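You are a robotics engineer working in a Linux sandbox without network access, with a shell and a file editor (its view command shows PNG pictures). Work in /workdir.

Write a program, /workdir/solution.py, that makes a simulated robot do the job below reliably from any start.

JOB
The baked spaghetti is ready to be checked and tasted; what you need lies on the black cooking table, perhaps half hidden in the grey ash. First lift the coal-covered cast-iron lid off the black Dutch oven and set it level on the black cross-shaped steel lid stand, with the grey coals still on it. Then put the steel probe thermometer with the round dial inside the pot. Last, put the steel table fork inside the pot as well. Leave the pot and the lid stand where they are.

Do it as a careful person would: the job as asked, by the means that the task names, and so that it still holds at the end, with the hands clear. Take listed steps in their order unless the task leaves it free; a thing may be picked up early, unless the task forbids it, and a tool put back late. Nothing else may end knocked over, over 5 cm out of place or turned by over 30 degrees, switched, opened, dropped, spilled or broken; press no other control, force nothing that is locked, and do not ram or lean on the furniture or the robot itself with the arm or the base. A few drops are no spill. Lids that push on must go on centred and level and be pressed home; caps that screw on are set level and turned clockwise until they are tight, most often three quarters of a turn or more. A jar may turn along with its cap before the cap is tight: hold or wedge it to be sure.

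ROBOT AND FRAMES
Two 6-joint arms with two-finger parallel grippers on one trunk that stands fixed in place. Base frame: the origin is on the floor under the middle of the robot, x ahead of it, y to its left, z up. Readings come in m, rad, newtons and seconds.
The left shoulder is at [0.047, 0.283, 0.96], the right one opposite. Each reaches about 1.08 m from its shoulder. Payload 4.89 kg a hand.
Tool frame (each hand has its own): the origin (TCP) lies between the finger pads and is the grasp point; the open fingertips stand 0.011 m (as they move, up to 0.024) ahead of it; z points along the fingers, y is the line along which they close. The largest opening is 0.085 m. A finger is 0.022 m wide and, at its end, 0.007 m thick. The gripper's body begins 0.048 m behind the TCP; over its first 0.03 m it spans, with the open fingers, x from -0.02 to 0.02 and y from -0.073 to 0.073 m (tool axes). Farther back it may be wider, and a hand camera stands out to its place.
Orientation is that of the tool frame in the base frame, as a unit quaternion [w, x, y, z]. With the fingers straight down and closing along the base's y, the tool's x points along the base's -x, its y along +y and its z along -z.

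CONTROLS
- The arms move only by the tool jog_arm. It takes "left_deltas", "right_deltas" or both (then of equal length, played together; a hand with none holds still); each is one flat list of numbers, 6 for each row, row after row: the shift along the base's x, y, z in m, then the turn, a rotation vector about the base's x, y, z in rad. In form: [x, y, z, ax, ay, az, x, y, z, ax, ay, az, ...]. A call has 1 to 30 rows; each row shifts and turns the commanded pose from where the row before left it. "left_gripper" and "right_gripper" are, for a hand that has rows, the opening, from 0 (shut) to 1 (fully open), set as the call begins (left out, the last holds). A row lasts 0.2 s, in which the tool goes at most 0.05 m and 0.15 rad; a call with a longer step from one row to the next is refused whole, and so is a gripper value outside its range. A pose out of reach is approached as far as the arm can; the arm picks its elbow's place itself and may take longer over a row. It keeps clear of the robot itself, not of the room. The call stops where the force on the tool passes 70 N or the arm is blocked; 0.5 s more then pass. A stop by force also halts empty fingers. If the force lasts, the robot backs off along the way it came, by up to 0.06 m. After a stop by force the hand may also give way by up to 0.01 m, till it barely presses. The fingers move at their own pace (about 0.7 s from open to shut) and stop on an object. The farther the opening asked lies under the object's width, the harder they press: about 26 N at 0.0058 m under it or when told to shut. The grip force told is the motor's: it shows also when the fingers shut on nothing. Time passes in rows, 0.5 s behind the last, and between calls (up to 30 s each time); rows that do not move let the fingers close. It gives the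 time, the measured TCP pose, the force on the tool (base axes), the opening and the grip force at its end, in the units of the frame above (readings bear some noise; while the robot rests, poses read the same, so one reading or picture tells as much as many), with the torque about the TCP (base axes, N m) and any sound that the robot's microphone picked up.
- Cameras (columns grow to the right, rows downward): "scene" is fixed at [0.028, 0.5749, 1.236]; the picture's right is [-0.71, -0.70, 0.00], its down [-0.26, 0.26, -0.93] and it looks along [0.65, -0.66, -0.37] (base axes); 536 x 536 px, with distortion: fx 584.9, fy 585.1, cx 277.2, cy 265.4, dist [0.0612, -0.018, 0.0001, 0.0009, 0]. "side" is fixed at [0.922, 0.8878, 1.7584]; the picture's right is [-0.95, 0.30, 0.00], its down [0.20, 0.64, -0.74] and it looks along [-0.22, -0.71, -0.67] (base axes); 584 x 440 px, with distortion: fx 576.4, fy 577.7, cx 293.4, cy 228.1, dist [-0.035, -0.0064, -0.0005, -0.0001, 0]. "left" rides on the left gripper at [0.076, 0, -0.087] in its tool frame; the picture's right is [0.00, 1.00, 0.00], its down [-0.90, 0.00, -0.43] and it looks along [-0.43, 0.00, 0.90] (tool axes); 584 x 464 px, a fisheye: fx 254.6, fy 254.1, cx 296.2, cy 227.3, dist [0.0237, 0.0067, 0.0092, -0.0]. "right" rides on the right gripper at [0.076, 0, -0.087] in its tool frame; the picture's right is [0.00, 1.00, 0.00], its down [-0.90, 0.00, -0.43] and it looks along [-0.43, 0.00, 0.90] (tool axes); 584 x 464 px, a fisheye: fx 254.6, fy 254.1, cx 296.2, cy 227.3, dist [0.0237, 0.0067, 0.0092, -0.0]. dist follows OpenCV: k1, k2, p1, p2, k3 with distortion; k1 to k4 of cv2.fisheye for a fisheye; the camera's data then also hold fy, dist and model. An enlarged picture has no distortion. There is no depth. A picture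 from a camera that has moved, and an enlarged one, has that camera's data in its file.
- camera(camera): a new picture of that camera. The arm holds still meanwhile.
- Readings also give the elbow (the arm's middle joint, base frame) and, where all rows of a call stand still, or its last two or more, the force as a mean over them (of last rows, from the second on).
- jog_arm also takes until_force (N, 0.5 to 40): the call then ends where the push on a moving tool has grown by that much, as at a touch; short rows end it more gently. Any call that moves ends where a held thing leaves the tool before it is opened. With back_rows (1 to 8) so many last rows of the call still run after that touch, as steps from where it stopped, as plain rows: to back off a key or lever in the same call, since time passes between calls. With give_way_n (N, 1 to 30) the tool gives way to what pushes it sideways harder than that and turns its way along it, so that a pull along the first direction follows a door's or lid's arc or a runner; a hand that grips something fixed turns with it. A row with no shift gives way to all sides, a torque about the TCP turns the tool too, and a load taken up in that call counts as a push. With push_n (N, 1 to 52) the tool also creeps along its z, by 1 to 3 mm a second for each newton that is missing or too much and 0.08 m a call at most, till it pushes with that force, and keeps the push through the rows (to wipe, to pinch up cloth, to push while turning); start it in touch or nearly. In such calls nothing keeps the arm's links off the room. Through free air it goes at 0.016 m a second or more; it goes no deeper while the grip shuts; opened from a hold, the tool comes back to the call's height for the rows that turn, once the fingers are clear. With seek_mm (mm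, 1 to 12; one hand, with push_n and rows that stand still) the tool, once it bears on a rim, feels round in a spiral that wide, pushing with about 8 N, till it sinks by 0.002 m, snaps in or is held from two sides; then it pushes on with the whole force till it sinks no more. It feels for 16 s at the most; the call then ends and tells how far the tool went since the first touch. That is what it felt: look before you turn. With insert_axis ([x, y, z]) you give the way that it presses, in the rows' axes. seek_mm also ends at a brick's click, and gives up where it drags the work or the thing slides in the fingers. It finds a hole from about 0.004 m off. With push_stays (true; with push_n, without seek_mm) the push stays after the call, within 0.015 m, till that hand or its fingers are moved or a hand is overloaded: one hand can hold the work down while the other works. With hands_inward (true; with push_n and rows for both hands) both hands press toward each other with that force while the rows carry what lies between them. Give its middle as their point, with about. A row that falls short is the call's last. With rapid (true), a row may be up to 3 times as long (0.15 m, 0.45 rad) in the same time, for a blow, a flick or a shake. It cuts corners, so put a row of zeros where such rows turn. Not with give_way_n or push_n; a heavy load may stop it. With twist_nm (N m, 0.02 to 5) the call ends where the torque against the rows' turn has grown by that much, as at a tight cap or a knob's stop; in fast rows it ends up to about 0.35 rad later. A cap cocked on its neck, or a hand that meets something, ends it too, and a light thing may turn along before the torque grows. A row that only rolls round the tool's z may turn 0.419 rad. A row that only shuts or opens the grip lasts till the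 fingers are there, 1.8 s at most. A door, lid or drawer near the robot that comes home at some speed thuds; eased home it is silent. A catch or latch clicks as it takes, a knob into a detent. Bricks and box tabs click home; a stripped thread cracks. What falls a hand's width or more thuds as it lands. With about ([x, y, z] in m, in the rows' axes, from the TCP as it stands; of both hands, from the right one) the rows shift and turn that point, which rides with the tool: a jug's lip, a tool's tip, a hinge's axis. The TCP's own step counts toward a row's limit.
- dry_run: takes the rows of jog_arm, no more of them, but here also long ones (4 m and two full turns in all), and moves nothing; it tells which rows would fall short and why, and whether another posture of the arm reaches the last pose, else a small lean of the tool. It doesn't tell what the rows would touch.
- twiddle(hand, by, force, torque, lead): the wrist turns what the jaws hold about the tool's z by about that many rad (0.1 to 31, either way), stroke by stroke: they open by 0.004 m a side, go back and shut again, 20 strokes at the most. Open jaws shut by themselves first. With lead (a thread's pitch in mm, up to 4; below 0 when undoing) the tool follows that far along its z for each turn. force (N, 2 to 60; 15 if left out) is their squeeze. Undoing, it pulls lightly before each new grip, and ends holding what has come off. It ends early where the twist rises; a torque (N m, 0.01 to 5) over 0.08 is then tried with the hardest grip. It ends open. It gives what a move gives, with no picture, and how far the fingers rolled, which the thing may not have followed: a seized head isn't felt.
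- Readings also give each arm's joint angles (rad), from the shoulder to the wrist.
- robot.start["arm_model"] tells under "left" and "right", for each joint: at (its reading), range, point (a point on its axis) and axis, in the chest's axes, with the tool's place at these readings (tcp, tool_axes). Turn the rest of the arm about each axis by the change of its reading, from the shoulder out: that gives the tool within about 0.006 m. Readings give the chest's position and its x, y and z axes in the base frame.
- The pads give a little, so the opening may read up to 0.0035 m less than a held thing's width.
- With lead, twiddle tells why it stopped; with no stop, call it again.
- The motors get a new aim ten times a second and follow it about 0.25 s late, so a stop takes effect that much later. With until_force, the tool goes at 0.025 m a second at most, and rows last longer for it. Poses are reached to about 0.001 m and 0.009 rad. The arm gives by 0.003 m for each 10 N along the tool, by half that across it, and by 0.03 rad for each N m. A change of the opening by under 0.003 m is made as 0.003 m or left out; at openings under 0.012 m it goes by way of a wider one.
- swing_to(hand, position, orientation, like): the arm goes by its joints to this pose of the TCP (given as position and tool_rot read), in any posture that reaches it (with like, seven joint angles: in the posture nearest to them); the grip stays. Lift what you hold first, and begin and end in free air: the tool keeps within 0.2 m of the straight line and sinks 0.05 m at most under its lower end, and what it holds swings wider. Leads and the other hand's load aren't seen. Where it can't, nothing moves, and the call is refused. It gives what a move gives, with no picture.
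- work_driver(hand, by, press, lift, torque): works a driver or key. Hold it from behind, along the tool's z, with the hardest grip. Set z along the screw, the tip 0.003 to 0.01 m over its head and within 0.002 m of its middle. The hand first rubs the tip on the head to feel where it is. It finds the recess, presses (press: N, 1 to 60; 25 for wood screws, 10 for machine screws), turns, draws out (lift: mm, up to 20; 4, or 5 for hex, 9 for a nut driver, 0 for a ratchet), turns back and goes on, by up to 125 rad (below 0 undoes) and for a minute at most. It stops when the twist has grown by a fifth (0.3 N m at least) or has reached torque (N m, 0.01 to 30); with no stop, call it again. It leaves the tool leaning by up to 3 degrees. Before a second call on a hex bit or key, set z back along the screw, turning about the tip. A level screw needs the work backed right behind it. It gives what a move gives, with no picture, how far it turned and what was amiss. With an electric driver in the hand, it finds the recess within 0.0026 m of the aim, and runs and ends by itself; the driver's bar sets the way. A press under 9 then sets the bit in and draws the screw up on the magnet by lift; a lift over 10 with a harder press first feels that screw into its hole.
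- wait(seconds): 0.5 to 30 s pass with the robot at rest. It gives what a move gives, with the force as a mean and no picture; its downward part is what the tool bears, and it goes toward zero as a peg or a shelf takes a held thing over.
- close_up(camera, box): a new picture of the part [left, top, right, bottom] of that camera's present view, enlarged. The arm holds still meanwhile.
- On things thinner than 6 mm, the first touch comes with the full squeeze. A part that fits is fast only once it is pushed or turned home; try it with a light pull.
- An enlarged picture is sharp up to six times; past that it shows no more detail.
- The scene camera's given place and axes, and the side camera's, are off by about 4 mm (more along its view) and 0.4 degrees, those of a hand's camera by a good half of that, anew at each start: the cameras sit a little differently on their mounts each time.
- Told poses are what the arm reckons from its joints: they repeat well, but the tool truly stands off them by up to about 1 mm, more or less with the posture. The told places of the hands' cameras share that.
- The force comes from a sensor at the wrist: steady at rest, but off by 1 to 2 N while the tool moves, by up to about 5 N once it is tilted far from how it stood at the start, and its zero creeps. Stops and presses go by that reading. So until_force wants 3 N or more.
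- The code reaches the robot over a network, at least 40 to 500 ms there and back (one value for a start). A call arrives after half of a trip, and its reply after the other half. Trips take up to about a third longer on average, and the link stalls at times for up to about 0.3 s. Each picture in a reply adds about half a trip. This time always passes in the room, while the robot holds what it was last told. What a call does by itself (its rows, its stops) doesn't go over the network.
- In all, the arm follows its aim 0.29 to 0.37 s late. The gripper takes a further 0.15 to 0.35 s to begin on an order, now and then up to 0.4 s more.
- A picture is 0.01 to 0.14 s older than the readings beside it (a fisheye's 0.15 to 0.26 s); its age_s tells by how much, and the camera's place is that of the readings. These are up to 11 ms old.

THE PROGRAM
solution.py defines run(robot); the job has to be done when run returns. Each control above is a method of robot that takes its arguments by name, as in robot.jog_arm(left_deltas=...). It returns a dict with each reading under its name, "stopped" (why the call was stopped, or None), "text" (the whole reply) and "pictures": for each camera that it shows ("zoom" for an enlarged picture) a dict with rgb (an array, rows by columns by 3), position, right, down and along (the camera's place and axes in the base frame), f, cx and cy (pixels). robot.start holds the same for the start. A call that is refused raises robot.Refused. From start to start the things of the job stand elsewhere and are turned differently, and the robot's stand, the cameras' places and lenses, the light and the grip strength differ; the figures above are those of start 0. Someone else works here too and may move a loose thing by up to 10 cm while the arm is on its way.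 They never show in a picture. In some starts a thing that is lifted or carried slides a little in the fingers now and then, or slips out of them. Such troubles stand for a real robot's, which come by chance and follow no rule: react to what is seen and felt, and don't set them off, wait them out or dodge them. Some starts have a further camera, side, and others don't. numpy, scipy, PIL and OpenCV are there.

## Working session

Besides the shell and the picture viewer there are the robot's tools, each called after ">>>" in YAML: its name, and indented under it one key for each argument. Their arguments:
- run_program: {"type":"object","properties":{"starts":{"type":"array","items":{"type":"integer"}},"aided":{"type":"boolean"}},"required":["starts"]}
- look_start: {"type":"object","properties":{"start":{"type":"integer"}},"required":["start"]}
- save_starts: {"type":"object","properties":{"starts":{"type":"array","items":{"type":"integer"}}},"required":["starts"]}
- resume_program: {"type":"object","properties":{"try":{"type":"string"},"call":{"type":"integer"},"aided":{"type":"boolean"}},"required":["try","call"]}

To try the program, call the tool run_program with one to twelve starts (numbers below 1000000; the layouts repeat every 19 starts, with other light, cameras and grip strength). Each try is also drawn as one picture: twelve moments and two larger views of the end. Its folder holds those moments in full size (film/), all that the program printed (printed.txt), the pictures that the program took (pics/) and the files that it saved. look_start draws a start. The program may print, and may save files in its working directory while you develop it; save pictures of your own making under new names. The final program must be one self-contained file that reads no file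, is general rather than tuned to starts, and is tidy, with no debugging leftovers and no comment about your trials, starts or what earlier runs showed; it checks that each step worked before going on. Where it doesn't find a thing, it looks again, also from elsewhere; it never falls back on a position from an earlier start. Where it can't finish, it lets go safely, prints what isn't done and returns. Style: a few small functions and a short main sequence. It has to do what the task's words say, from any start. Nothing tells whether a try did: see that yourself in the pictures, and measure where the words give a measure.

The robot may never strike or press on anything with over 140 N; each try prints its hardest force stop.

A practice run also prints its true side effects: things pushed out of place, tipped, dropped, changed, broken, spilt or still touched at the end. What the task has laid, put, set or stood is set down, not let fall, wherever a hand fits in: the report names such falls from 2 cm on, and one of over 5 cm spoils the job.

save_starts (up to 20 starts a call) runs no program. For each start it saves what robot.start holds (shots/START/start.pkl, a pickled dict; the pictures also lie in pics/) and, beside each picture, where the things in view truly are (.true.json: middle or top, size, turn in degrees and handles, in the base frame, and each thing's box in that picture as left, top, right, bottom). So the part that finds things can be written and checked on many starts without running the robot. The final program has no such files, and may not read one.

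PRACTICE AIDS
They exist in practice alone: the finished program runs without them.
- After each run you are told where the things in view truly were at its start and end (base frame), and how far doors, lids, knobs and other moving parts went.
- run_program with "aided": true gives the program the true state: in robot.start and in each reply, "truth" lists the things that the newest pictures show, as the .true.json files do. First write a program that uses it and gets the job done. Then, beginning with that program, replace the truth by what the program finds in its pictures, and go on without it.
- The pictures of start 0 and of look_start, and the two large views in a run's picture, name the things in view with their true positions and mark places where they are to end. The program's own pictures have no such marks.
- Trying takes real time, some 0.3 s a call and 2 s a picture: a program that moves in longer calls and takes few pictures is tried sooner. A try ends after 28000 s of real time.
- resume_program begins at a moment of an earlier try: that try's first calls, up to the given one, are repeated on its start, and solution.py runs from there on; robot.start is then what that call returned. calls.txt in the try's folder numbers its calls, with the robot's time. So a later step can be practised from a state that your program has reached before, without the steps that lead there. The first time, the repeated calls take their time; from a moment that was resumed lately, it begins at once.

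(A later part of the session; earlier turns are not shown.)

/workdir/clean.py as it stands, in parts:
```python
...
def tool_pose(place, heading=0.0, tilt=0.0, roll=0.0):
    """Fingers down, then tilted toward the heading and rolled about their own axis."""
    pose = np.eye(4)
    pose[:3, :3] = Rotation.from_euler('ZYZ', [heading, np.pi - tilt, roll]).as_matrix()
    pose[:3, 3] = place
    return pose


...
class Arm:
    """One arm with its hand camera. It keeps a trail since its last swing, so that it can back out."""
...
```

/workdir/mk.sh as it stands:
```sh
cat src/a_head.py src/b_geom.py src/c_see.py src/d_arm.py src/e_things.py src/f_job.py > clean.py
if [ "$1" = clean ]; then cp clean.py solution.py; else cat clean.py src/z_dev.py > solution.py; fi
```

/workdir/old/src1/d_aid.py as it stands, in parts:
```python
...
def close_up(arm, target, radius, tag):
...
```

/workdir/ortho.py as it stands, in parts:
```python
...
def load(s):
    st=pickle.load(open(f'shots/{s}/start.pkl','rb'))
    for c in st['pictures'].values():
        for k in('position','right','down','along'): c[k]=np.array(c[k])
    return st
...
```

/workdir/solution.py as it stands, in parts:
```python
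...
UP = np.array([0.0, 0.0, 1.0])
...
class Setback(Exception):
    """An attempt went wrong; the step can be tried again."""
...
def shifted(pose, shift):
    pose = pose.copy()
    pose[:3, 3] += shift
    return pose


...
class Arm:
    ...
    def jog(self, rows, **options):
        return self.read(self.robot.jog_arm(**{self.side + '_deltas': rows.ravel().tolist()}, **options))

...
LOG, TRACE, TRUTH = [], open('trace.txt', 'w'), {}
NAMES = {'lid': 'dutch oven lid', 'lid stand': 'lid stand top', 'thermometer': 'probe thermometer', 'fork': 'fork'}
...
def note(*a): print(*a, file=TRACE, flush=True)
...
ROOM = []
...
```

View /workdir/v.png

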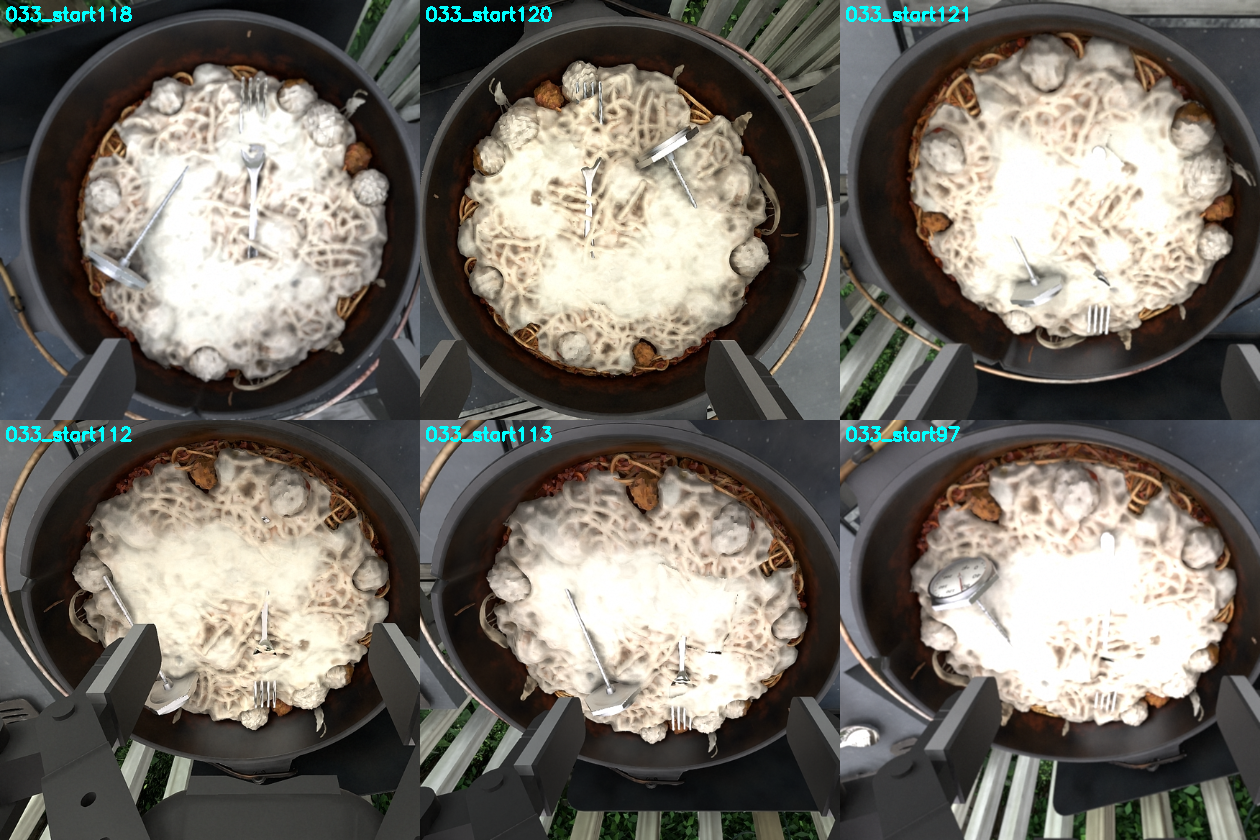

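```bash
cd /workdir && grep -rl needle runs --include=*.txt --include=*.json | head; python3 - <<'E'
import pickle,glob,numpy as np,re
for d in sorted(glob.glob('runs/0[23]*_start*')):
    try: L=pickle.load(open(d+'/log.pkl','rb'))
    except Exception: continue
    if not L or not isinstance(L[-1],tuple) or L[-1][0]!='laid fork': continue
    T={t['name']:t for t in L[-1][2]}
    names=[n for n in T if 'needle' in n]
    if names: print(d,[T[n] for n in names])
print(sorted(T))
print(T['probe thermometer'],T['dutch oven'])
E
cat runs/033_start120/printed.txt; tail -3 runs/033_start120/calls.txt | cut -c1-200
```

```text
runs/028_start66 [{'name': 'thermometer needle', 'centre': [0.936, -0.303, 0.827], 'moves': 'turns', 'axis': [-0.01, -0.98, -0.19], 'pivot': [0.933, -0.303, 0.821], 'now': 26.9, 'shut_open': [-83.0, 186.0]}]
runs/028_start72 [{'name': 'thermometer needle', 'centre': [0.526, -0.056, 0.731], 'moves': 'turns', 'axis': [0.0, -0.98, -0.19], 'pivot': [0.52, -0.056, 0.726], 'now': -0.6, 'shut_open': [-83.0, 186.0]}]
runs/028_start74 [{'name': 'thermometer needle', 'centre': [0.717, -0.26, 0.82], 'moves': 'turns', 'axis': [0.02, -0.99, -0.12], 'pivot': [0.716, -0.261, 0.813], 'now': 27.0, 'shut_open': [-83.0, 186.0]}]
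runs/028_start75 [{'name': 'thermometer needle', 'centre': [0.751, -0.258, 0.82], 'moves': 'turns', 'axis': [0.06, -0.99, -0.13], 'pivot': [0.751, -0.258, 0.813], 'now': 26.6, 'shut_open': [-83.0, 186.0]}]
runs/028_start76 [{'name': 'thermometer needle', 'centre': [0.738, -0.107, 0.809], 'moves': 'turns', 'axis': [0.13, -0.99, -0.05], 'pivot': [0.732, -0.109, 0.806], 'now': 28.9, 'shut_open': [-83.0, 186.0]}]
runs/028_start78 [{'name': 'thermometer needle', 'centre': [0.858, -0.206, 0.821], 'moves': 'turns', 'axis': [0.07, -0.99, -0.12], 'pivot': [0.857, -0.206, 0.813], 'now': 26.7, 'shut_open': [-83.0, 186.0]}]
runs/028_start81 [{'name': 'thermometer needle', 'centre': [0.626, 0.044, 0.731], 'moves': 'turns', 'axis': [0.0, -0.98, -0.19], 'pivot': [0.62, 0.044, 0.726], 'now': -0.6, 'shut_open': [-83.0, 186.0]}]
runs/028_start86 [{'name': 'thermometer needle', 'centre': [0.876, -0.023, 0.826], 'moves': 'turns', 'axis': [0.02, -0.98, -0.19], 'pivot': [0.873, -0.023, 0.819], 'now': 26.7, 'shut_open': [-83.0, 186.0]}]
runs/028_start87 [{'name': 'thermometer needle', 'centre': [0.576, -0.006, 0.731], 'moves': 'turns', 'axis': [0.0, -0.98, -0.19], 'pivot': [0.57, -0.006, 0.726], 'now': -0.6, 'shut_open': [-83.0, 186.0]}]
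runs/029_start100 [{'name': 'thermometer needle', 'centre': [0.626, 0.044, 0.731], 'moves': 'turns', 'axis': [0.0, -0.98, -0.19], 'pivot': [0.62, 0.044, 0.726], 'now': -0.6, 'shut_open': [-83.0, 186.0]}]
runs/029_start103 [{'name': 'thermometer needle', 'centre': [0.726, -0.106, 0.731], 'moves': 'turns', 'axis': [0.0, -0.98, -0.19], 'pivot': [0.72, -0.106, 0.726], 'now': -0.6, 'shut_open': [-83.0, 186.0]}]
runs/029_start104 [{'name': 'thermometer needle', 'centre': [0.726, -0.106, 0.731], 'moves': 'turns', 'axis': [0.0, -0.98, -0.19], 'pivot': [0.72, -0.106, 0.726], 'now': -0.6, 'shut_open': [-83.0, 186.0]}]
runs/029_start105 [{'name': 'thermometer needle', 'centre': [0.726, 0.094, 0.731], 'moves': 'turns', 'axis': [0.0, -0.98, -0.19], 'pivot': [0.72, 0.094, 0.726], 'now': -0.6, 'shut_open': [-83.0, 186.0]}]
runs/029_start107 [{'name': 'thermometer needle', 'centre': [0.701, -0.394, 0.825], 'moves': 'turns', 'axis': [0.94, -0.31, -0.15], 'pivot': [0.701, -0.397, 0.818], 'now': 26.6, 'shut_open': [-83.0, 186.0]}]
runs/029_start109 [{'name': 'thermometer needle', 'centre': [0.576, -0.006, 0.731], 'moves': 'turns', 'axis': [0.0, -0.98, -0.19], 'pivot': [0.57, -0.006, 0.726], 'now': -0.6, 'shut_open': [-83.0, 186.0]}]
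runs/029_start111 [{'name': 'thermometer needle', 'centre': [0.893, -0.441, 0.814], 'moves': 'turns', 'axis': [-0.83, -0.53, -0.19], 'pivot': [0.89, -0.44, 0.82], 'now': 26.3, 'shut_open': [-83.0, 186.0]}]
runs/029_start95 [{'name': 'thermometer needle', 'centre': [0.845, -0.215, 0.824], 'moves': 'turns', 'axis': [-0.94, -0.24, -0.24], 'pivot': [0.845, -0.214, 0.817], 'now': 26.8, 'shut_open': [-83.0, 186.0]}]
runs/029_start96 [{'name': 'thermometer needle', 'centre': [0.714, -0.286, 0.822], 'moves': 'turns', 'axis': [-0.95, -0.23, -0.18], 'pivot': [0.713, -0.283, 0.816], 'now': 26.9, 'shut_open': [-83.0, 186.0]}]
runs/032_start101 [{'name': 'thermometer needle', 'centre': [0.676, -0.006, 0.731], 'moves': 'turns', 'axis': [0.0, -0.98, -0.19], 'pivot': [0.67, -0.006, 0.726], 'now': -0.6, 'shut_open': [-83.0, 186.0]}]
runs/032_start102 [{'name': 'thermometer needle', 'centre': [0.813, -0.383, 0.817], 'moves': 'turns', 'axis': [-0.92, -0.37, -0.16], 'pivot': [0.814, -0.387, 0.811], 'now': 49.2, 'shut_open': [-83.0, 186.0]}]
runs/032_start108 [{'name': 'thermometer needle', 'centre': [0.526, 0.044, 0.731], 'moves': 'turns', 'axis': [0.0, -0.98, -0.19], 'pivot': [0.52, 0.044, 0.726], 'now': -0.6, 'shut_open': [-83.0, 186.0]}]
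runs/032_start98 [{'name': 'thermometer needle', 'centre': [0.801, -0.35, 0.826], 'moves': 'turns', 'axis': [-0.95, -0.25, -0.2], 'pivot': [0.801, -0.347, 0.82], 'now': 26.8, 'shut_open': [-83.0, 186.0]}]
runs/032_start99 [{'name': 'thermometer needle', 'centre': [0.676, -0.006, 0.731], 'moves': 'turns', 'axis': [0.0, -0.98, -0.19], 'pivot': [0.67, -0.006, 0.726], 'now': -0.6, 'shut_open': [-83.0, 186.0]}]
runs/033_start112 [{'name': 'thermometer needle', 'centre': [0.755, -0.415, 0.818], 'moves': 'turns', 'axis': [-0.99, -0.08, -0.08], 'pivot': [0.753, -0.409, 0.814], 'now': 27.0, 'shut_open': [-83.0, 186.0]}]
runs/033_start113 [{'name': 'thermometer needle', 'centre': [0.786, -0.367, 0.825], 'moves': 'turns', 'axis': [-0.95, -0.24, -0.2], 'pivot': [0.786, -0.364, 0.818], 'now': 26.9, 'shut_open': [-83.0, 186.0]}]
runs/033_start114 [{'name': 'thermometer needle', 'centre': [0.844, -0.218, 0.824], 'moves': 'turns', 'axis': [-0.94, -0.22, -0.25], 'pivot': [0.844, -0.217, 0.817], 'now': 26.8, 'shut_open': [-83.0, 186.0]}]
runs/033_start115 [{'name': 'thermometer needle', 'centre': [0.713, -0.286, 0.822], 'moves': 'turns', 'axis': [-0.95, -0.24, -0.18], 'pivot': [0.712, -0.283, 0.816], 'now': 26.7, 'shut_open': [-83.0, 186.0]}]
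runs/033_start116 [{'name': 'thermometer needle', 'centre': [0.738, -0.31, 0.822], 'moves': 'turns', 'axis': [0.95, -0.26, -0.19], 'pivot': [0.737, -0.312, 0.816], 'now': 26.3, 'shut_open': [-83.0, 186.0]}]
runs/033_start117 [{'name': 'thermometer needle', 'centre': [0.802, -0.354, 0.826], 'moves': 'turns', 'axis': [-0.96, -0.22, -0.19], 'pivot': [0.802, -0.351, 0.819], 'now': 26.8, 'shut_open': [-83.0, 186.0]}]
runs/033_start118 [{'name': 'thermometer needle', 'centre': [0.676, -0.006, 0.731], 'moves': 'turns', 'axis': [0.0, -0.98, -0.19], 'pivot': [0.67, -0.006, 0.726], 'now': -0.6, 'shut_open': [-83.0, 186.0]}]
runs/033_start119 [{'name': 'thermometer needle', 'centre': [0.812, -0.353, 0.823], 'moves': 'turns', 'axis': [-0.96, -0.22, -0.18], 'pivot': [0.811, -0.349, 0.817], 'now': 26.9, 'shut_open': [-83.0, 186.0]}]
runs/033_start120 [{'name': 'thermometer needle', 'centre': [0.676, -0.006, 0.731], 'moves': 'turns', 'axis': [0.0, -0.98, -0.19], 'pivot': [0.67, -0.006, 0.726], 'now': -0.6, 'shut_open': [-83.0, 186.0]}]
runs/033_start121 [{'name': 'thermometer needle', 'centre': [0.626, -0.006, 0.731], 'moves': 'turns', 'axis': [0.0, -0.98, -0.19], 'pivot': [0.62, -0.006, 0.726], 'now': -0.6, 'shut_open': [-83.0, 186.0]}]
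runs/033_start122 [{'name': 'thermometer needle', 'centre': [0.726, -0.106, 0.731], 'moves': 'turns', 'axis': [0.0, -0.98, -0.19], 'pivot': [0.72, -0.106, 0.726], 'now': -0.6, 'shut_open': [-83.0, 186.0]}]
runs/033_start97 [{'name': 'thermometer needle', 'centre': [0.739, -0.308, 0.822], 'moves': 'turns', 'axis': [0.95, -0.26, -0.19], 'pivot': [0.738, -0.311, 0.816], 'now': 26.5, 'shut_open': [-83.0, 186.0]}]
['ashed coal', 'baked spaghetti serving', 'cheesy meatball', 'dutch oven', 'dutch oven lid', 'fork', 'lid stand', 'lid stand top', 'plain meatball', 'probe thermometer', 'teaspoon', 'thermometer needle', 'wire bail']
{'name': 'probe thermometer', 'centre': [0.801, -0.328, 0.804], 'size': [0.138, 0.06, 0.052], 'yaw': -16.0, 'tilt': 12, 'foot_top_z': [0.763, 0.845], 'handles': [[0.74, -0.311, 0.816]]} {'name': 'dutch oven', 'centre': [0.832, -0.271, 0.777], 'size': [0.38, 0.326, 0.153], 'yaw': 180.0, 'tilt': 0, 'foot_top_z': [0.7, 0.853], 'handles': [[0.654, -0.275, 0.835], [1.01, -0.276, 0.835]]}
Done: lid on its stand
Done: thermometer in the pot
Done: fork in the pot
117 350.4 s wait
118 350.8 s close_up
119 354.9 s swing_to
```

```bash
cd /workdir && cp clean.py solution.py && cat >> solution.py <<'E'

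def run(robot):
    import pickle
    arm = Arm.__new__(Arm); arm.robot, arm.side = robot, 'right'
    for p in ([.88,-.36,.99],):
        q=np.roll(Rotation.from_matrix(tool_pose(p,0,0,np.pi)[:3,:3]).as_quat(),1).tolist()
        print(robot.swing_to(hand='right',position=p,orientation=q)['stopped'])
        r=robot.camera(camera='right')
        print([t for t in r['truth'] if 'needle' in t['name']])
        r=robot.close_up(camera='right',box=[220,150,380,310])
        print([t for t in r['truth'] if 'needle' in t['name']])
E
tail -2 runs/033_start121/calls.txt
```

```text
116 295.8 s close_up
117 297.8 s swing_to
```

>>> resume_program:
  try: "033_start121"
  call: 117
  aided: true

```text
start 121: the program ran to its end; ended at 303 s after 3 calls; force stops 0; side effects: none; picture: runs/034_start121/film.png
truly, at the start (base frame, m): dutch oven lid middle [0.756, -0.357, 0.863], turned -92.0 degrees; lid stand top top [0.82, 0.16, 0.737], turned -135.0 degrees; probe thermometer middle [0.62, -0.071, 0.714], turned -90.0 degrees; dutch oven middle [0.755, -0.356, 0.777], turned -92.0 degrees; fork middle [0.66, 0.205, 0.71], turned 0.0 degrees; ashed coal middle [0.632, -0.327, 0.858], turned 58.0 degrees; ashed coal middle [0.66, -0.276, 0.856], turned -112.0 degrees; ashed coal middle [0.695, -0.238, 0.862], turned 0.0 degrees; ashed coal middle [0.664, -0.37, 0.859], turned -51.0 degrees; ashed coal middle [0.699, -0.325, 0.86], turned 154.0 degrees; ashed coal middle [0.65, -0.424, 0.86], turned -17.0 degrees; ashed coal middle [0.746, -0.229, 0.857], turned -63.0 degrees; ashed coal middle [0.752, -0.28, 0.86], turned 103.0 degrees; ashed coal middle [0.713, -0.393, 0.858], turned -4.0 degrees; ashed coal middle [0.805, -0.238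, 0.86], turned 13.0 degrees; ashed coal middle [0.684, -0.467, 0.858], turned -117.0 degrees
truly, at the end (base frame, m): dutch oven lid middle [0.812, 0.16, 0.761], turned -61.0 degrees; lid stand top top [0.82, 0.16, 0.737], turned -135.0 degrees; probe thermometer middle [0.753, -0.408, 0.8], turned -161.0 degrees; dutch oven middle [0.755, -0.356, 0.777], turned -92.0 degrees; fork middle [0.776, -0.328, 0.805], turned 0.0 degrees; wire bail middle [0.85, -0.361, 0.835], turned to -0.0 degrees (shut 0.0, open 90.0); thermometer needle middle [0.814, -0.385, 0.818], turned to 27.5 degrees (shut -83.0, open 186.0); cheesy meatball middle [0.867, -0.415, 0.79]; baked spaghetti serving middle [0.864, -0.356, 0.768]; baked spaghetti serving middle [0.854, -0.304, 0.768]; baked spaghetti serving middle [0.846, -0.418, 0.763]; baked spaghetti serving middle [0.794, -0.335, 0.77]; baked spaghetti serving middle [0.774, -0.4, 0.767]; baked spaghetti serving middle [0.818, -0.264, 0.767]; cheesy meatball middle [0.766, -0.222, 0.799]; baked spaghetti serving middle [0.733, -0.316, 0.771]
truly, parts that move: wire bail turns from 0 (shut) to 90 (open) degrees: -0 at the start, -0 to -0 on the way, -0 at the end; thermometer needle turns from -83 (shut) to 186 (open) degrees: 27.5 at the start, 27.5 to 27.5 on the way, 27.5 at the end
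None
[]
[{'name': 'thermometer needle', 'centre': [0.814, -0.385, 0.818], 'moves': 'turns', 'axis': [-0.93, -0.33, -0.17], 'pivot': [0.814, -0.386, 0.811], 'now': 27.5, 'shut_open': [-83.0, 186.0]}]
```

```bash
cd /workdir && sh mk.sh
```

```text
(no output)
```

>>> run_program:
  starts: [72,66,111]
  aided: true

```text
start 72: the program ran to its end; ended at 309 s after 117 calls; force stops 0; side effects: none; picture: runs/035_start72/film.png
truly, at the start (base frame, m): dutch oven lid middle [0.663, -0.401, 0.863], turned -167.0 degrees; lid stand top top [0.72, 0.11, 0.737], turned -135.0 degrees; probe thermometer middle [0.52, -0.121, 0.714], turned -90.0 degrees; dutch oven middle [0.663, -0.399, 0.777], turned -167.0 degrees; fork middle [0.56, 0.155, 0.71], turned 0.0 degrees; ashed coal middle [0.593, -0.413, 0.861], turned -64.0 degrees; ashed coal middle [0.617, -0.368, 0.858], turned -80.0 degrees; ashed coal middle [0.572, -0.315, 0.86], turned -92.0 degrees; ashed coal middle [0.537, -0.358, 0.858], turned 168.0 degrees; ashed coal middle [0.627, -0.315, 0.859], turned -126.0 degrees; ashed coal middle [0.535, -0.413, 0.856], turned -48.0 degrees; ashed coal middle [0.679, -0.337, 0.86], turned 79.0 degrees; ashed coal middle [0.552, -0.466, 0.862], turned 89.0 degrees; ashed coal middle [0.631, -0.463, 0.861], turned 47.0 degrees; ashed coal middle [0.66, -0.273, 0.858], turned -17.0 degrees; ashed coal middle [0.597, -0.509, 0.86], turned 10.0 degrees
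truly, at the end (base frame, m): dutch oven lid middle [0.703, 0.114, 0.761], turned -153.0 degrees; lid stand top top [0.72, 0.11, 0.737], turned -135.0 degrees; probe thermometer middle [0.665, -0.459, 0.805], turned -166.0 degrees; dutch oven middle [0.663, -0.399, 0.777], turned -167.0 degrees; fork middle [0.683, -0.371, 0.806], turned 1.0 degrees
truly, parts that move: thermometer needle turns from -83 (shut) to 186 (open) degrees: -0.6 at the start, -0.6 to 26.9 on the way, 26.9 at the end; wire bail turns from 0 (shut) to 90 (open) degrees: -0 at the start, -0 to -0 on the way, -0 at the end
Done: lid on its stand
Done: thermometer in the pot
Done: fork in the pot

start 66: the program ran to its end; ended at 333 s after 177 calls; force stops 0; side effects: thermometer was dropped, not set down; probe thermometer was let fall 10 cm into its place; picture: runs/035_start66/film.png
truly, at the start (base frame, m): dutch oven lid middle [0.933, -0.405, 0.863], turned -89.0 degrees; lid stand top top [0.92, 0.06, 0.737], turned -135.0 degrees; probe thermometer middle [0.72, -0.171, 0.714], turned -90.0 degrees; dutch oven middle [0.933, -0.405, 0.777], turned -89.0 degrees; fork middle [0.76, 0.105, 0.71], turned 0.0 degrees; ashed coal middle [0.808, -0.381, 0.858], turned 61.0 degrees; ashed coal middle [0.834, -0.329, 0.856], turned -109.0 degrees; ashed coal middle [0.842, -0.422, 0.859], turned -48.0 degrees; ashed coal middle [0.867, -0.289, 0.862], turned 2.0 degrees; ashed coal middle [0.832, -0.477, 0.86], turned -14.0 degrees; ashed coal middle [0.874, -0.376, 0.86], turned 157.0 degrees; ashed coal middle [0.892, -0.443, 0.858], turned -2.0 degrees; ashed coal middle [0.917, -0.277, 0.857], turned -61.0 degrees; ashed coal middle [0.866, -0.519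, 0.858], turned -114.0 degrees; ashed coal middle [0.925, -0.328, 0.86], turned 106.0 degrees
truly, at the end (base frame, m): dutch oven lid middle [0.91, 0.061, 0.761], turned -59.0 degrees; lid stand top top [0.92, 0.06, 0.737], turned -135.0 degrees; probe thermometer middle [0.933, -0.261, 0.714], turned -152.0 degrees; dutch oven middle [0.933, -0.405, 0.777], turned -89.0 degrees; fork middle [0.76, 0.105, 0.71], turned 0.0 degrees
truly, parts that move: thermometer needle turns from -83 (shut) to 186 (open) degrees: -0.6 at the start, -0.7 to -0.6 on the way, -0.7 at the end; wire bail turns from 0 (shut) to 90 (open) degrees: -0 at the start, -0 to -0 on the way, -0 at the end
Done: lid on its stand
Trying again, as the thermometer slipped out of the fingers.
Not done: thermometer in the pot, fork in the pot (the thermometer was not found)

start 111: the program ran to its end; ended at 299 s after 117 calls; force stops 0; side effects: none; picture: runs/035_start111/film.png
truly, at the start (base frame, m): dutch oven lid middle [0.793, -0.401, 0.863], turned 175.0 degrees; lid stand top top [0.82, 0.11, 0.737], turned -135.0 degrees; probe thermometer middle [0.62, -0.121, 0.714], turned -90.0 degrees; dutch oven middle [0.794, -0.399, 0.777], turned 175.0 degrees; fork middle [0.66, 0.155, 0.71], turned 0.0 degrees; ashed coal middle [0.687, -0.322, 0.858], turned 150.0 degrees; ashed coal middle [0.668, -0.374, 0.856], turned -66.0 degrees; ashed coal middle [0.668, -0.429, 0.862], turned 72.0 degrees; ashed coal middle [0.723, -0.391, 0.861], turned -81.0 degrees; ashed coal middle [0.733, -0.291, 0.86], turned -110.0 degrees; ashed coal middle [0.76, -0.355, 0.858], turned -97.0 degrees; ashed coal middle [0.698, -0.483, 0.86], turned -8.0 degrees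; ashed coal middle [0.744, -0.45, 0.861], turned 30.0 degrees; ashed coal middle [0.785, -0.308, 0.859], turned -144.0 degrees; ashed coal middle [0.828, -0.345, 0.86], turned 61.0 degrees; ashed coal middle [0.83, -0.278, 0.858], turned -35.0 degrees
truly, at the end (base frame, m): dutch oven lid middle [0.809, 0.108, 0.761], turned -135.0 degrees; lid stand top top [0.82, 0.11, 0.737], turned -135.0 degrees; probe thermometer middle [0.789, -0.448, 0.804], turned -162.0 degrees; dutch oven middle [0.794, -0.399, 0.777], turned 175.0 degrees; fork middle [0.809, -0.367, 0.805], turned 1.0 degrees
truly, parts that move: thermometer needle turns from -83 (shut) to 186 (open) degrees: -0.6 at the start, -0.6 to -0.6 on the way, -0.6 at the end; wire bail turns from 0 (shut) to 90 (open) degrees: -0 at the start, -0 to -0 on the way, -0 at the end
Done: lid on its stand
Done: thermometer in the pot
Done: fork in the pot
```

```bash
cd /workdir && grep -n "plan thermometer" runs/035_start66/trace.txt; awk '/## plan thermometer/{f=1} f' runs/035_start66/trace.txt | head -34 | cut -c1-170
```

```text
89:## plan thermometer right [-11. -90.] [0.06 0.  ] [ 0.    -0.06   0.095] -166
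## plan thermometer right [-11. -90.] [0.06 0.  ] [ 0.    -0.06   0.095] -166
146.5 swing l [0.419 0.5   1.22 ] f [ 0.3  0.  -0.4] g 0.0852 
149.4 swing r [ 0.721 -0.113  0.999] f [ 0.5 -0.7  0. ] g 0.0852 
153.3 jog_a r [ 0.721 -0.113  0.998] f [ 0.1 -0.3  0.2] g 0.0504 
157.1 jog_a r [ 0.721 -0.113  0.838] f [ 0.4 -0.6  0.9] g 0.0504 
   fit 1 thermometer 0.89 [ 0.719 -0.172  0.7  ] -89
## again thermometer [ 0.719 -0.172  0.7  ] -89 ERR [-1. -1.  0.] 0.6
160.0 jog_a r [ 0.719 -0.115  0.838] f [ 0.9 -0.5  0.4] g 0.0504 
163.2 jog_a r [ 0.718 -0.115  0.788] f [ 0.5 -0.3  0.5] g 0.0504 
169.2 jog_a r [ 0.719 -0.115  0.758] f [ 0.5 -0.5  1.2] g 0.0504 
172.2 jog_a r [ 0.719 -0.115  0.758] f [ 0.5 -0.2  0.9] g 0.0096 
173.6 jog_a r [ 0.719 -0.115  0.763] f [ 0.3 -0.3 -0.4] g 0.0096 
176.2 jog_a r [ 0.778 -0.115  0.763] f [ 0.4 -0.5  0.2] g 0.0096 
179.8 jog_a r [ 0.78  -0.114  0.904] f [ 0.   0.1 -0.1] g 0.0 ight hand): the held thing left the tool; the commanded pose is now th
182.6 jog_a r [ 0.78  -0.114  0.904] f [0.  0.3 0. ] g 0.03 
185.0 jog_a r [ 0.78  -0.114  0.98 ] f [ 0.5 -0.9 -0.7] g 0.03 
186.8 swing r [ 0.69  -0.117  1.061] f [ 0.6  0.6 -0.4] g 0.03 
191.6 swing r [ 0.742 -0.27   1.061] f [ 0.1  0.  -0.1] g 0.03 
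   fit 2 thermometer 0.48 [ 0.704 -0.229  0.69 ] -89 | 0.45 [ 0.703 -0.107  0.697] 89 | 0.45 [ 0.703 -0.169  0.688] -87
195.4 swing r [ 0.42 -0.5   1.22] f [1.1 0.1 0.3] g 0.03 
197.0 swing l [0.661 0.269 1.23 ] f [-0.9  0.3 -0.4] g 0.0852 
   fit 1 thermometer 0.61 [0.7  0.06 0.7 ] -87 | 0.54 [0.772 0.353 0.7  ] 179 | 0.52 [0.7   0.306 0.7  ] -87
200.6 swing l [0.42 0.5  1.22] f [ 0.3  0.1 -0.2] g 0.0852 
202.5 swing r [ 0.661 -0.269  1.231] f [ 1.3  0.3 -0.1] g 0.03 
   fit 1 thermometer 0.73 [ 0.774 -0.585  0.7  ] -174 | 0.62 [0.7   0.014 0.7  ] -86 | 0.57 [0.733 0.101 0.7  ] 178
206.6 swing r [ 0.726 -0.491  1.061] f [ 1.   0.5 -0.1] g 0.03 
211.5 swing r [ 0.69  -0.649  1.061] f [0.3 0.4 0.1] g 0.03 
   fit 2 thermometer 0.52 [ 0.811 -0.59   0.699] -174 | 0.50 [ 0.858 -0.492  0.698] -127 | 0.49 [ 0.794 -0.485  0.697] -66
215.2 swing r [ 0.42 -0.5   1.22] f [1.3 0.2 0.2] g 0.03 
217.0 swing l [0.686 0.118 1.06 ] f [-0.6 -0.7 -1.1] g 0.0852 
221.9 swing l [ 0.6   -0.018  1.061] f [-0.4  0.8  0.1] g 0.0852 
   fit 2 thermometer 0.51 [0.695 0.025 0.708] -84 | 0.49 [0.746 0.106 0.693] -175 | 0.49 [0.804 0.081 0.706] 157
227.2 swing l [0.707 0.203 1.061] f [-1.2 -0.7 -1.3] g 0.0852 
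232.1 swing l [0.637 0.057 1.061] f [-0.2  0.8  0.2] g 0.0852 
```

```bash
cd /workdir && for d in $(grep -l "slipped" runs/*/printed.txt | xargs -n1 dirname); do echo "== $d"; grep -B4 -A0 "held thing left" $d/trace.txt | cut -c1-90; grep -E "^## found (thermometer|fork)" $d/trace.txt | tail -n +3; done; grep -l "left the tool" runs/*/trace.txt; ls -d runs/02[6-9]_* runs/03* | wc -l
```

```text
== runs/029_start111
161.4 jog_a r [ 0.621 -0.065  0.757] f [-0.3  0.6  1.1] g 0.0504 
164.9 jog_a r [ 0.621 -0.065  0.757] f [-0.3  0.4  0.8] g 0.0096 
166.2 jog_a r [ 0.621 -0.065  0.763] f [ 0.   0.5 -0.3] g 0.0096 
168.7 jog_a r [ 0.681 -0.066  0.763] f [-0.3  0.6  0.1] g 0.0096 
172.5 jog_a r [ 0.678 -0.065  0.917] f [-0.2  0.7  0. ] g 0.0 ight hand): the held thing l
## found thermometer [ 0.843 -0.175  0.7  ] -146 ERR [0. 2. 0.] 0.5
== runs/035_start66
169.2 jog_a r [ 0.719 -0.115  0.758] f [ 0.5 -0.5  1.2] g 0.0504 
172.2 jog_a r [ 0.719 -0.115  0.758] f [ 0.5 -0.2  0.9] g 0.0096 
173.6 jog_a r [ 0.719 -0.115  0.763] f [ 0.3 -0.3 -0.4] g 0.0096 
176.2 jog_a r [ 0.778 -0.115  0.763] f [ 0.4 -0.5  0.2] g 0.0096 
179.8 jog_a r [ 0.78  -0.114  0.904] f [ 0.   0.1 -0.1] g 0.0 ight hand): the held thing l
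runs/021_start10/trace.txt
runs/021_start4/trace.txt
runs/021_start8/trace.txt
runs/022_start4/trace.txt
runs/027_start66/trace.txt
runs/027_start72/trace.txt
runs/029_start111/trace.txt
runs/035_start66/trace.txt
64
```

View /workdir/runs/035_start66/film.png

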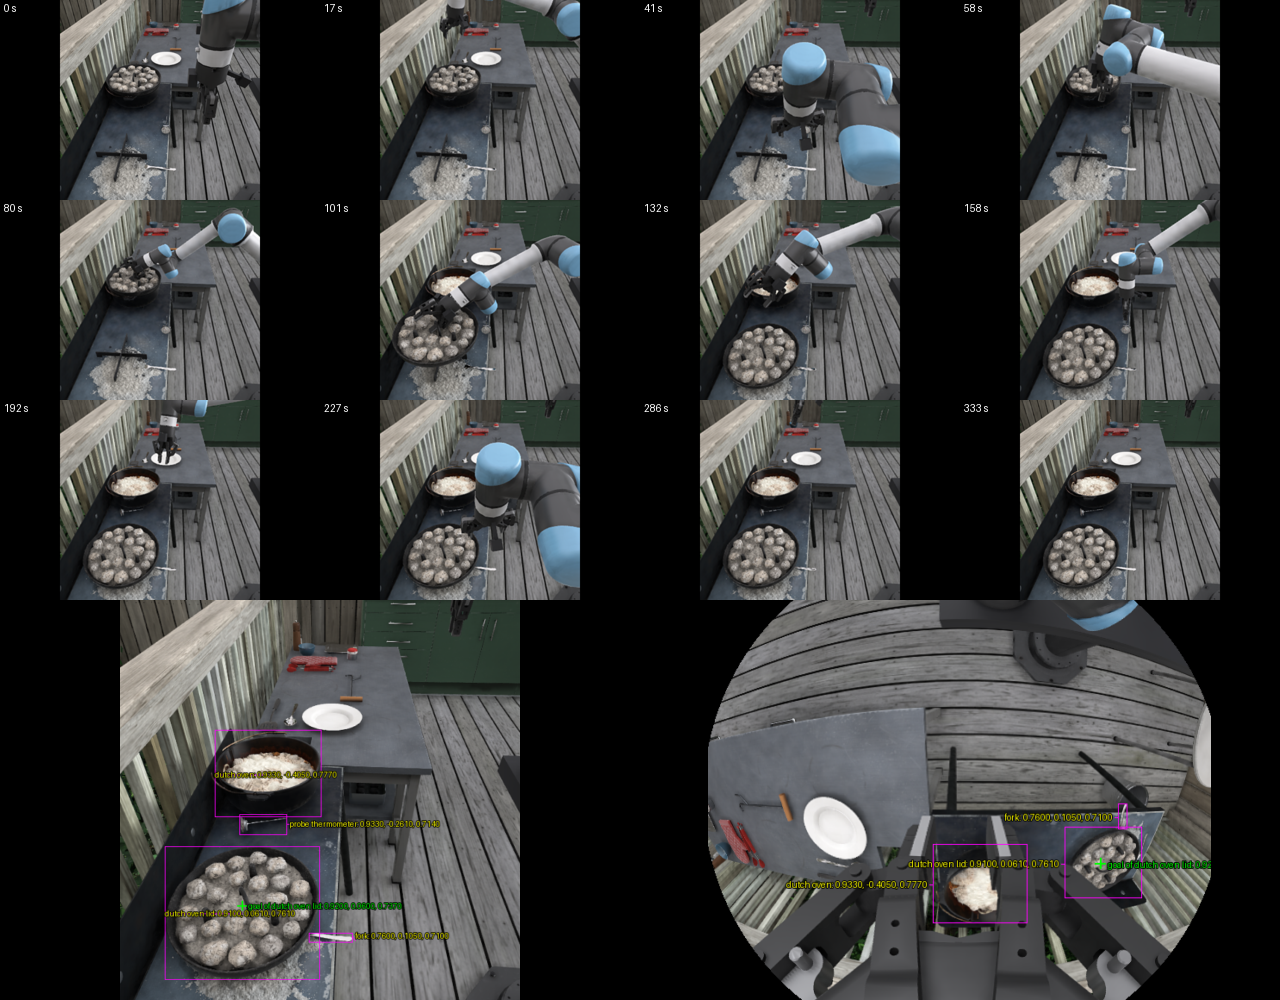

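```bash
cd /workdir && for d in runs/021_start10 runs/021_start4 runs/021_start8 runs/022_start4 runs/027_start66 runs/027_start72; do echo "== $d"; grep -B5 -A0 "left the tool" $d/trace.txt | cut -c1-80; grep -A300 "left the tool" $d/trace.txt | grep -E "MOVED|^## found" | head -2| cut -c1-150; done; awk '/## again thermometer/{f=1} f' runs/035_start111/trace.txt | head -12 | cut -c1-80
```

```text
== runs/021_start10
155.9 swing l [0.693 0.305 0.968] e [-0.  0.  0.] f [-0.1 -1.6 -0.3] g 0.0853 
158.8 move l [0.694 0.305 0.808] e [0. 0. 0.] f [-0.3 -1.2  0.1] g 0.04 
160.9 move l [0.693 0.305 0.758] e [-0.  0.  0.] f [-0.7 -0.2  0.3] g 0.04 
166.8 move l [0.693 0.305 0.722] e [-0.  0.  0.] f [-1.  -0.4 -1. ] g 0.04 
169.7 grip l [0.693 0.306 0.723] e [-1.  1.  1.] f [-1.6  0.3  2.8] g 0.0108 
172.6 move l [0.576 0.33  0.727] e [   9.   -2. -181.] f [-1.1 -0.4  0.3] g 0.0 
== runs/021_start4
156.7 move r [0.643 0.205 0.805] e [ 0.  0. -0.] f [1.2 0.5 0.8] g 0.04 
158.9 move r [0.643 0.205 0.755] e [0. 0. 0.] f [1.3 0.2 0.3] g 0.04 
164.4 move r [0.643 0.205 0.722] e [1. 0. 3.] f [ 1.2 -0.1  0.9] g 0.04 ight han
165.8 move r [0.643 0.205 0.724] e [-0.  0. -0.] f [1.2 0.1 0.1] g 0.04 
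168.8 grip r [0.643 0.205 0.724] e [-0.  0. -0.] f [ 1.2  0.1 -0.2] g 0.0112 
171.0 move r [0.575 0.219 0.729] e [  59.  -13. -176.] f [ 1.5 -0.2  0.7] g 0.0 
== runs/021_start8
 97.0 move r [ 0.72  -0.108  0.806] e [ 0.  0. -0.] f [ 0.3 -0.4  0.6] g 0.0853 
 99.1 move r [ 0.726 -0.108  0.771] e [ 6. -0. 15.] f [ 5.4 -2.  27.5] g 0.0863 
101.0 move r [ 0.727 -0.108  0.77 ] e [ 7.  0. 44.] f [-0.9  0.3  1.9] g 0.0861 
102.4 move r [ 0.727 -0.108  0.772] e [ 0.  0. -1.] f [ 0.2  0.3 -0.3] g 0.0853 
105.9 grip r [ 0.733 -0.106  0.781] e [6. 2. 8.] f [12.3  4.4 13.7] g 0.0101 
109.5 move r [ 0.727 -0.107  0.914] e [ 0.  0. -3.] f [-0.2  0.2  0.4] g 0.0 igh
== runs/022_start4
170.1 move r [0.642 0.205 0.727] e [-0. -0.  1.] f [ 1.  -0.1  0.1] g 0.0112 
171.6 move r [0.643 0.205 0.729] e [ 0. -0.  1.] f [ 1.2 -0.3 -0.3] g 0.0112 
173.6 move r [0.631 0.208 0.729] e [0. 0. 0.] f [ 0.8 -0.2 -0.8] g 0.0112 
175.1 move r [0.619 0.21  0.729] e [-0. -0.  1.] f [ 1.8 -0.3  1. ] g 0.0 ght ha
== runs/027_start66
154.9 jog_a r [ 0.719 -0.114  0.788] f [0.3 0.1 0.3] g 0.0499 
160.9 jog_a r [ 0.719 -0.114  0.758] f [ 1.  -0.5  0.2] g 0.0499 
164.2 jog_a r [ 0.719 -0.114  0.757] f [ 0.7 -0.4  0.2] g 0.0096 
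165.6 jog_a r [ 0.719 -0.114  0.763] f [ 0.4 -0.1 -0.6] g 0.0096 
167.0 jog_a r [ 0.719 -0.114  0.763] f [ 0.3 -0.4 -0.4] g 0.0096 
169.6 jog_a r [ 0.719 -0.114  0.825] f [ 0.5  0.2 -0.3] g 0.0 ight hand): the he
--
199.2 jog_a r [ 0.791 -0.119  0.788] f [ 0.1 -0.5  0.3] g 0.0499 
205.2 jog_a r [ 0.792 -0.119  0.757] f [ 0.5 -0.1  0.4] g 0.0499 
208.7 jog_a r [ 0.792 -0.119  0.757] f [ 0.4 -0.5  0.8] g 0.0096 
210.1 jog_a r [ 0.791 -0.119  0.764] f [ 0.5  0.2 -0.6] g 0.0096 
211.5 jog_a r [ 0.791 -0.119  0.763] f [ 0.1 -0.1 -0.6] g 0.0096 
213.3 jog_a r [ 0.791 -0.119  0.791] f [ 0.7 -0.2 -0.2] g 0.0 ght hand): the hel
## found thermometer [ 0.775 -0.173  0.7  ] -105 ERR [0. 2. 0.] -0.4
## found thermometer [ 0.776 -0.169  0.7  ] -107 ERR [1. 3. 0.] -0.6
== runs/027_start72
226.3 jog_a r [0.473 0.154 0.747] f [-0.3  1.   0.4] g 0.0399 
232.4 jog_a r [0.473 0.154 0.717] f [0.6 0.5 0.2] g 0.0399 
235.2 jog_a r [0.473 0.154 0.716] f [0.4 0.7 0.6] g 0.0116 
236.6 jog_a r [0.473 0.154 0.723] f [0.3 1.  0.3] g 0.0116 
241.3 jog_a r [0.423 0.274 0.722] f [ 0.5  0.4 -0.2] g 0.0116 
243.1 jog_a r [0.423 0.274 0.744] f [0.2 0.2 0.2] g 0.0 ght hand): the held thin
## again thermometer [ 0.62  -0.122  0.7  ] -91 ERR [-0. -1.  0.] -0.5
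157.7 jog_a r [ 0.621 -0.065  0.837] f [-0.2  0.6  0.6] g 0.0504 
160.8 jog_a r [ 0.621 -0.065  0.788] f [0.  0.2 0.5] g 0.0504 
166.7 jog_a r [ 0.621 -0.065  0.758] f [0.3 0.4 0.8] g 0.0504 
170.3 jog_a r [ 0.621 -0.065  0.758] f [-0.1  0.4  0.4] g 0.0096 
171.6 jog_a r [ 0.62  -0.066  0.763] f [-0.1  0.5 -0.2] g 0.0096 
174.1 jog_a r [ 0.68  -0.066  0.763] f [-0.6  0.5 -0.2] g 0.0096 
179.4 jog_a r [ 0.678 -0.063  0.943] f [-0.4  0.  -0.4] g 0.0096 
186.2 jog_a r [ 0.798 -0.336  0.944] f [-0.4  0.6  0. ] g 0.0096 
190.7 jog_a r [ 0.847 -0.445  0.943] f [-0.5  0.5  0.5] g 0.0096 
196.4 jog_a r [ 0.847 -0.446  0.873] f [-0.1  0.5  0.8] g 0.0096 
202.3 jog_a r [ 0.846 -0.446  0.851] f [0.  0.5 2.6] g 0.0096 ight hand): the fo
```

```bash
cd /workdir && cat > src/z_drop.py <<'E'

# ---- dev only: let go of each utensil once on its way up, to exercise the recovery
_carry, DROPPED = carry, set()
def carry(arm, thing, *poses):
    if thing.name in DROPPED or thing.name not in DROP: return _carry(arm, thing, *poses)
    DROPPED.add(thing.name)
    h = np.random.default_rng(int(arm.lens['rgb'].sum()) + len(thing.name)).uniform(0.02, 0.17)
    _carry(arm, thing, *poses[:2], shifted(poses[1], h * UP))
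    note('## DROP', thing.name, 'from %.3f' % h, 'at', thing.place)
    arm.jog(np.zeros((4, 6)), **{arm.side + '_gripper': 0.25}); arm.jog(np.zeros((4, 6)), **{arm.side + '_gripper': 0.0})
    r = arm.robot.camera(camera='scene'); t = TRUTH[NAMES[thing.name]]
    note('## LIES', thing.name, t['centre'], t['yaw'], t.get('tilt'), 'from pot', np.subtract(t['centre'], ROOM[0].pot)[:2], 'from stand', np.subtract(t['centre'], ROOM[0].stand.place)[:2])
    raise Setback('the test dropped the ' + thing.name)
E
sh mk.sh && (echo "DROP = ('thermometer', 'fork')"; cat src/z_drop.py) >> solution.py
```

```text
(no output)
```

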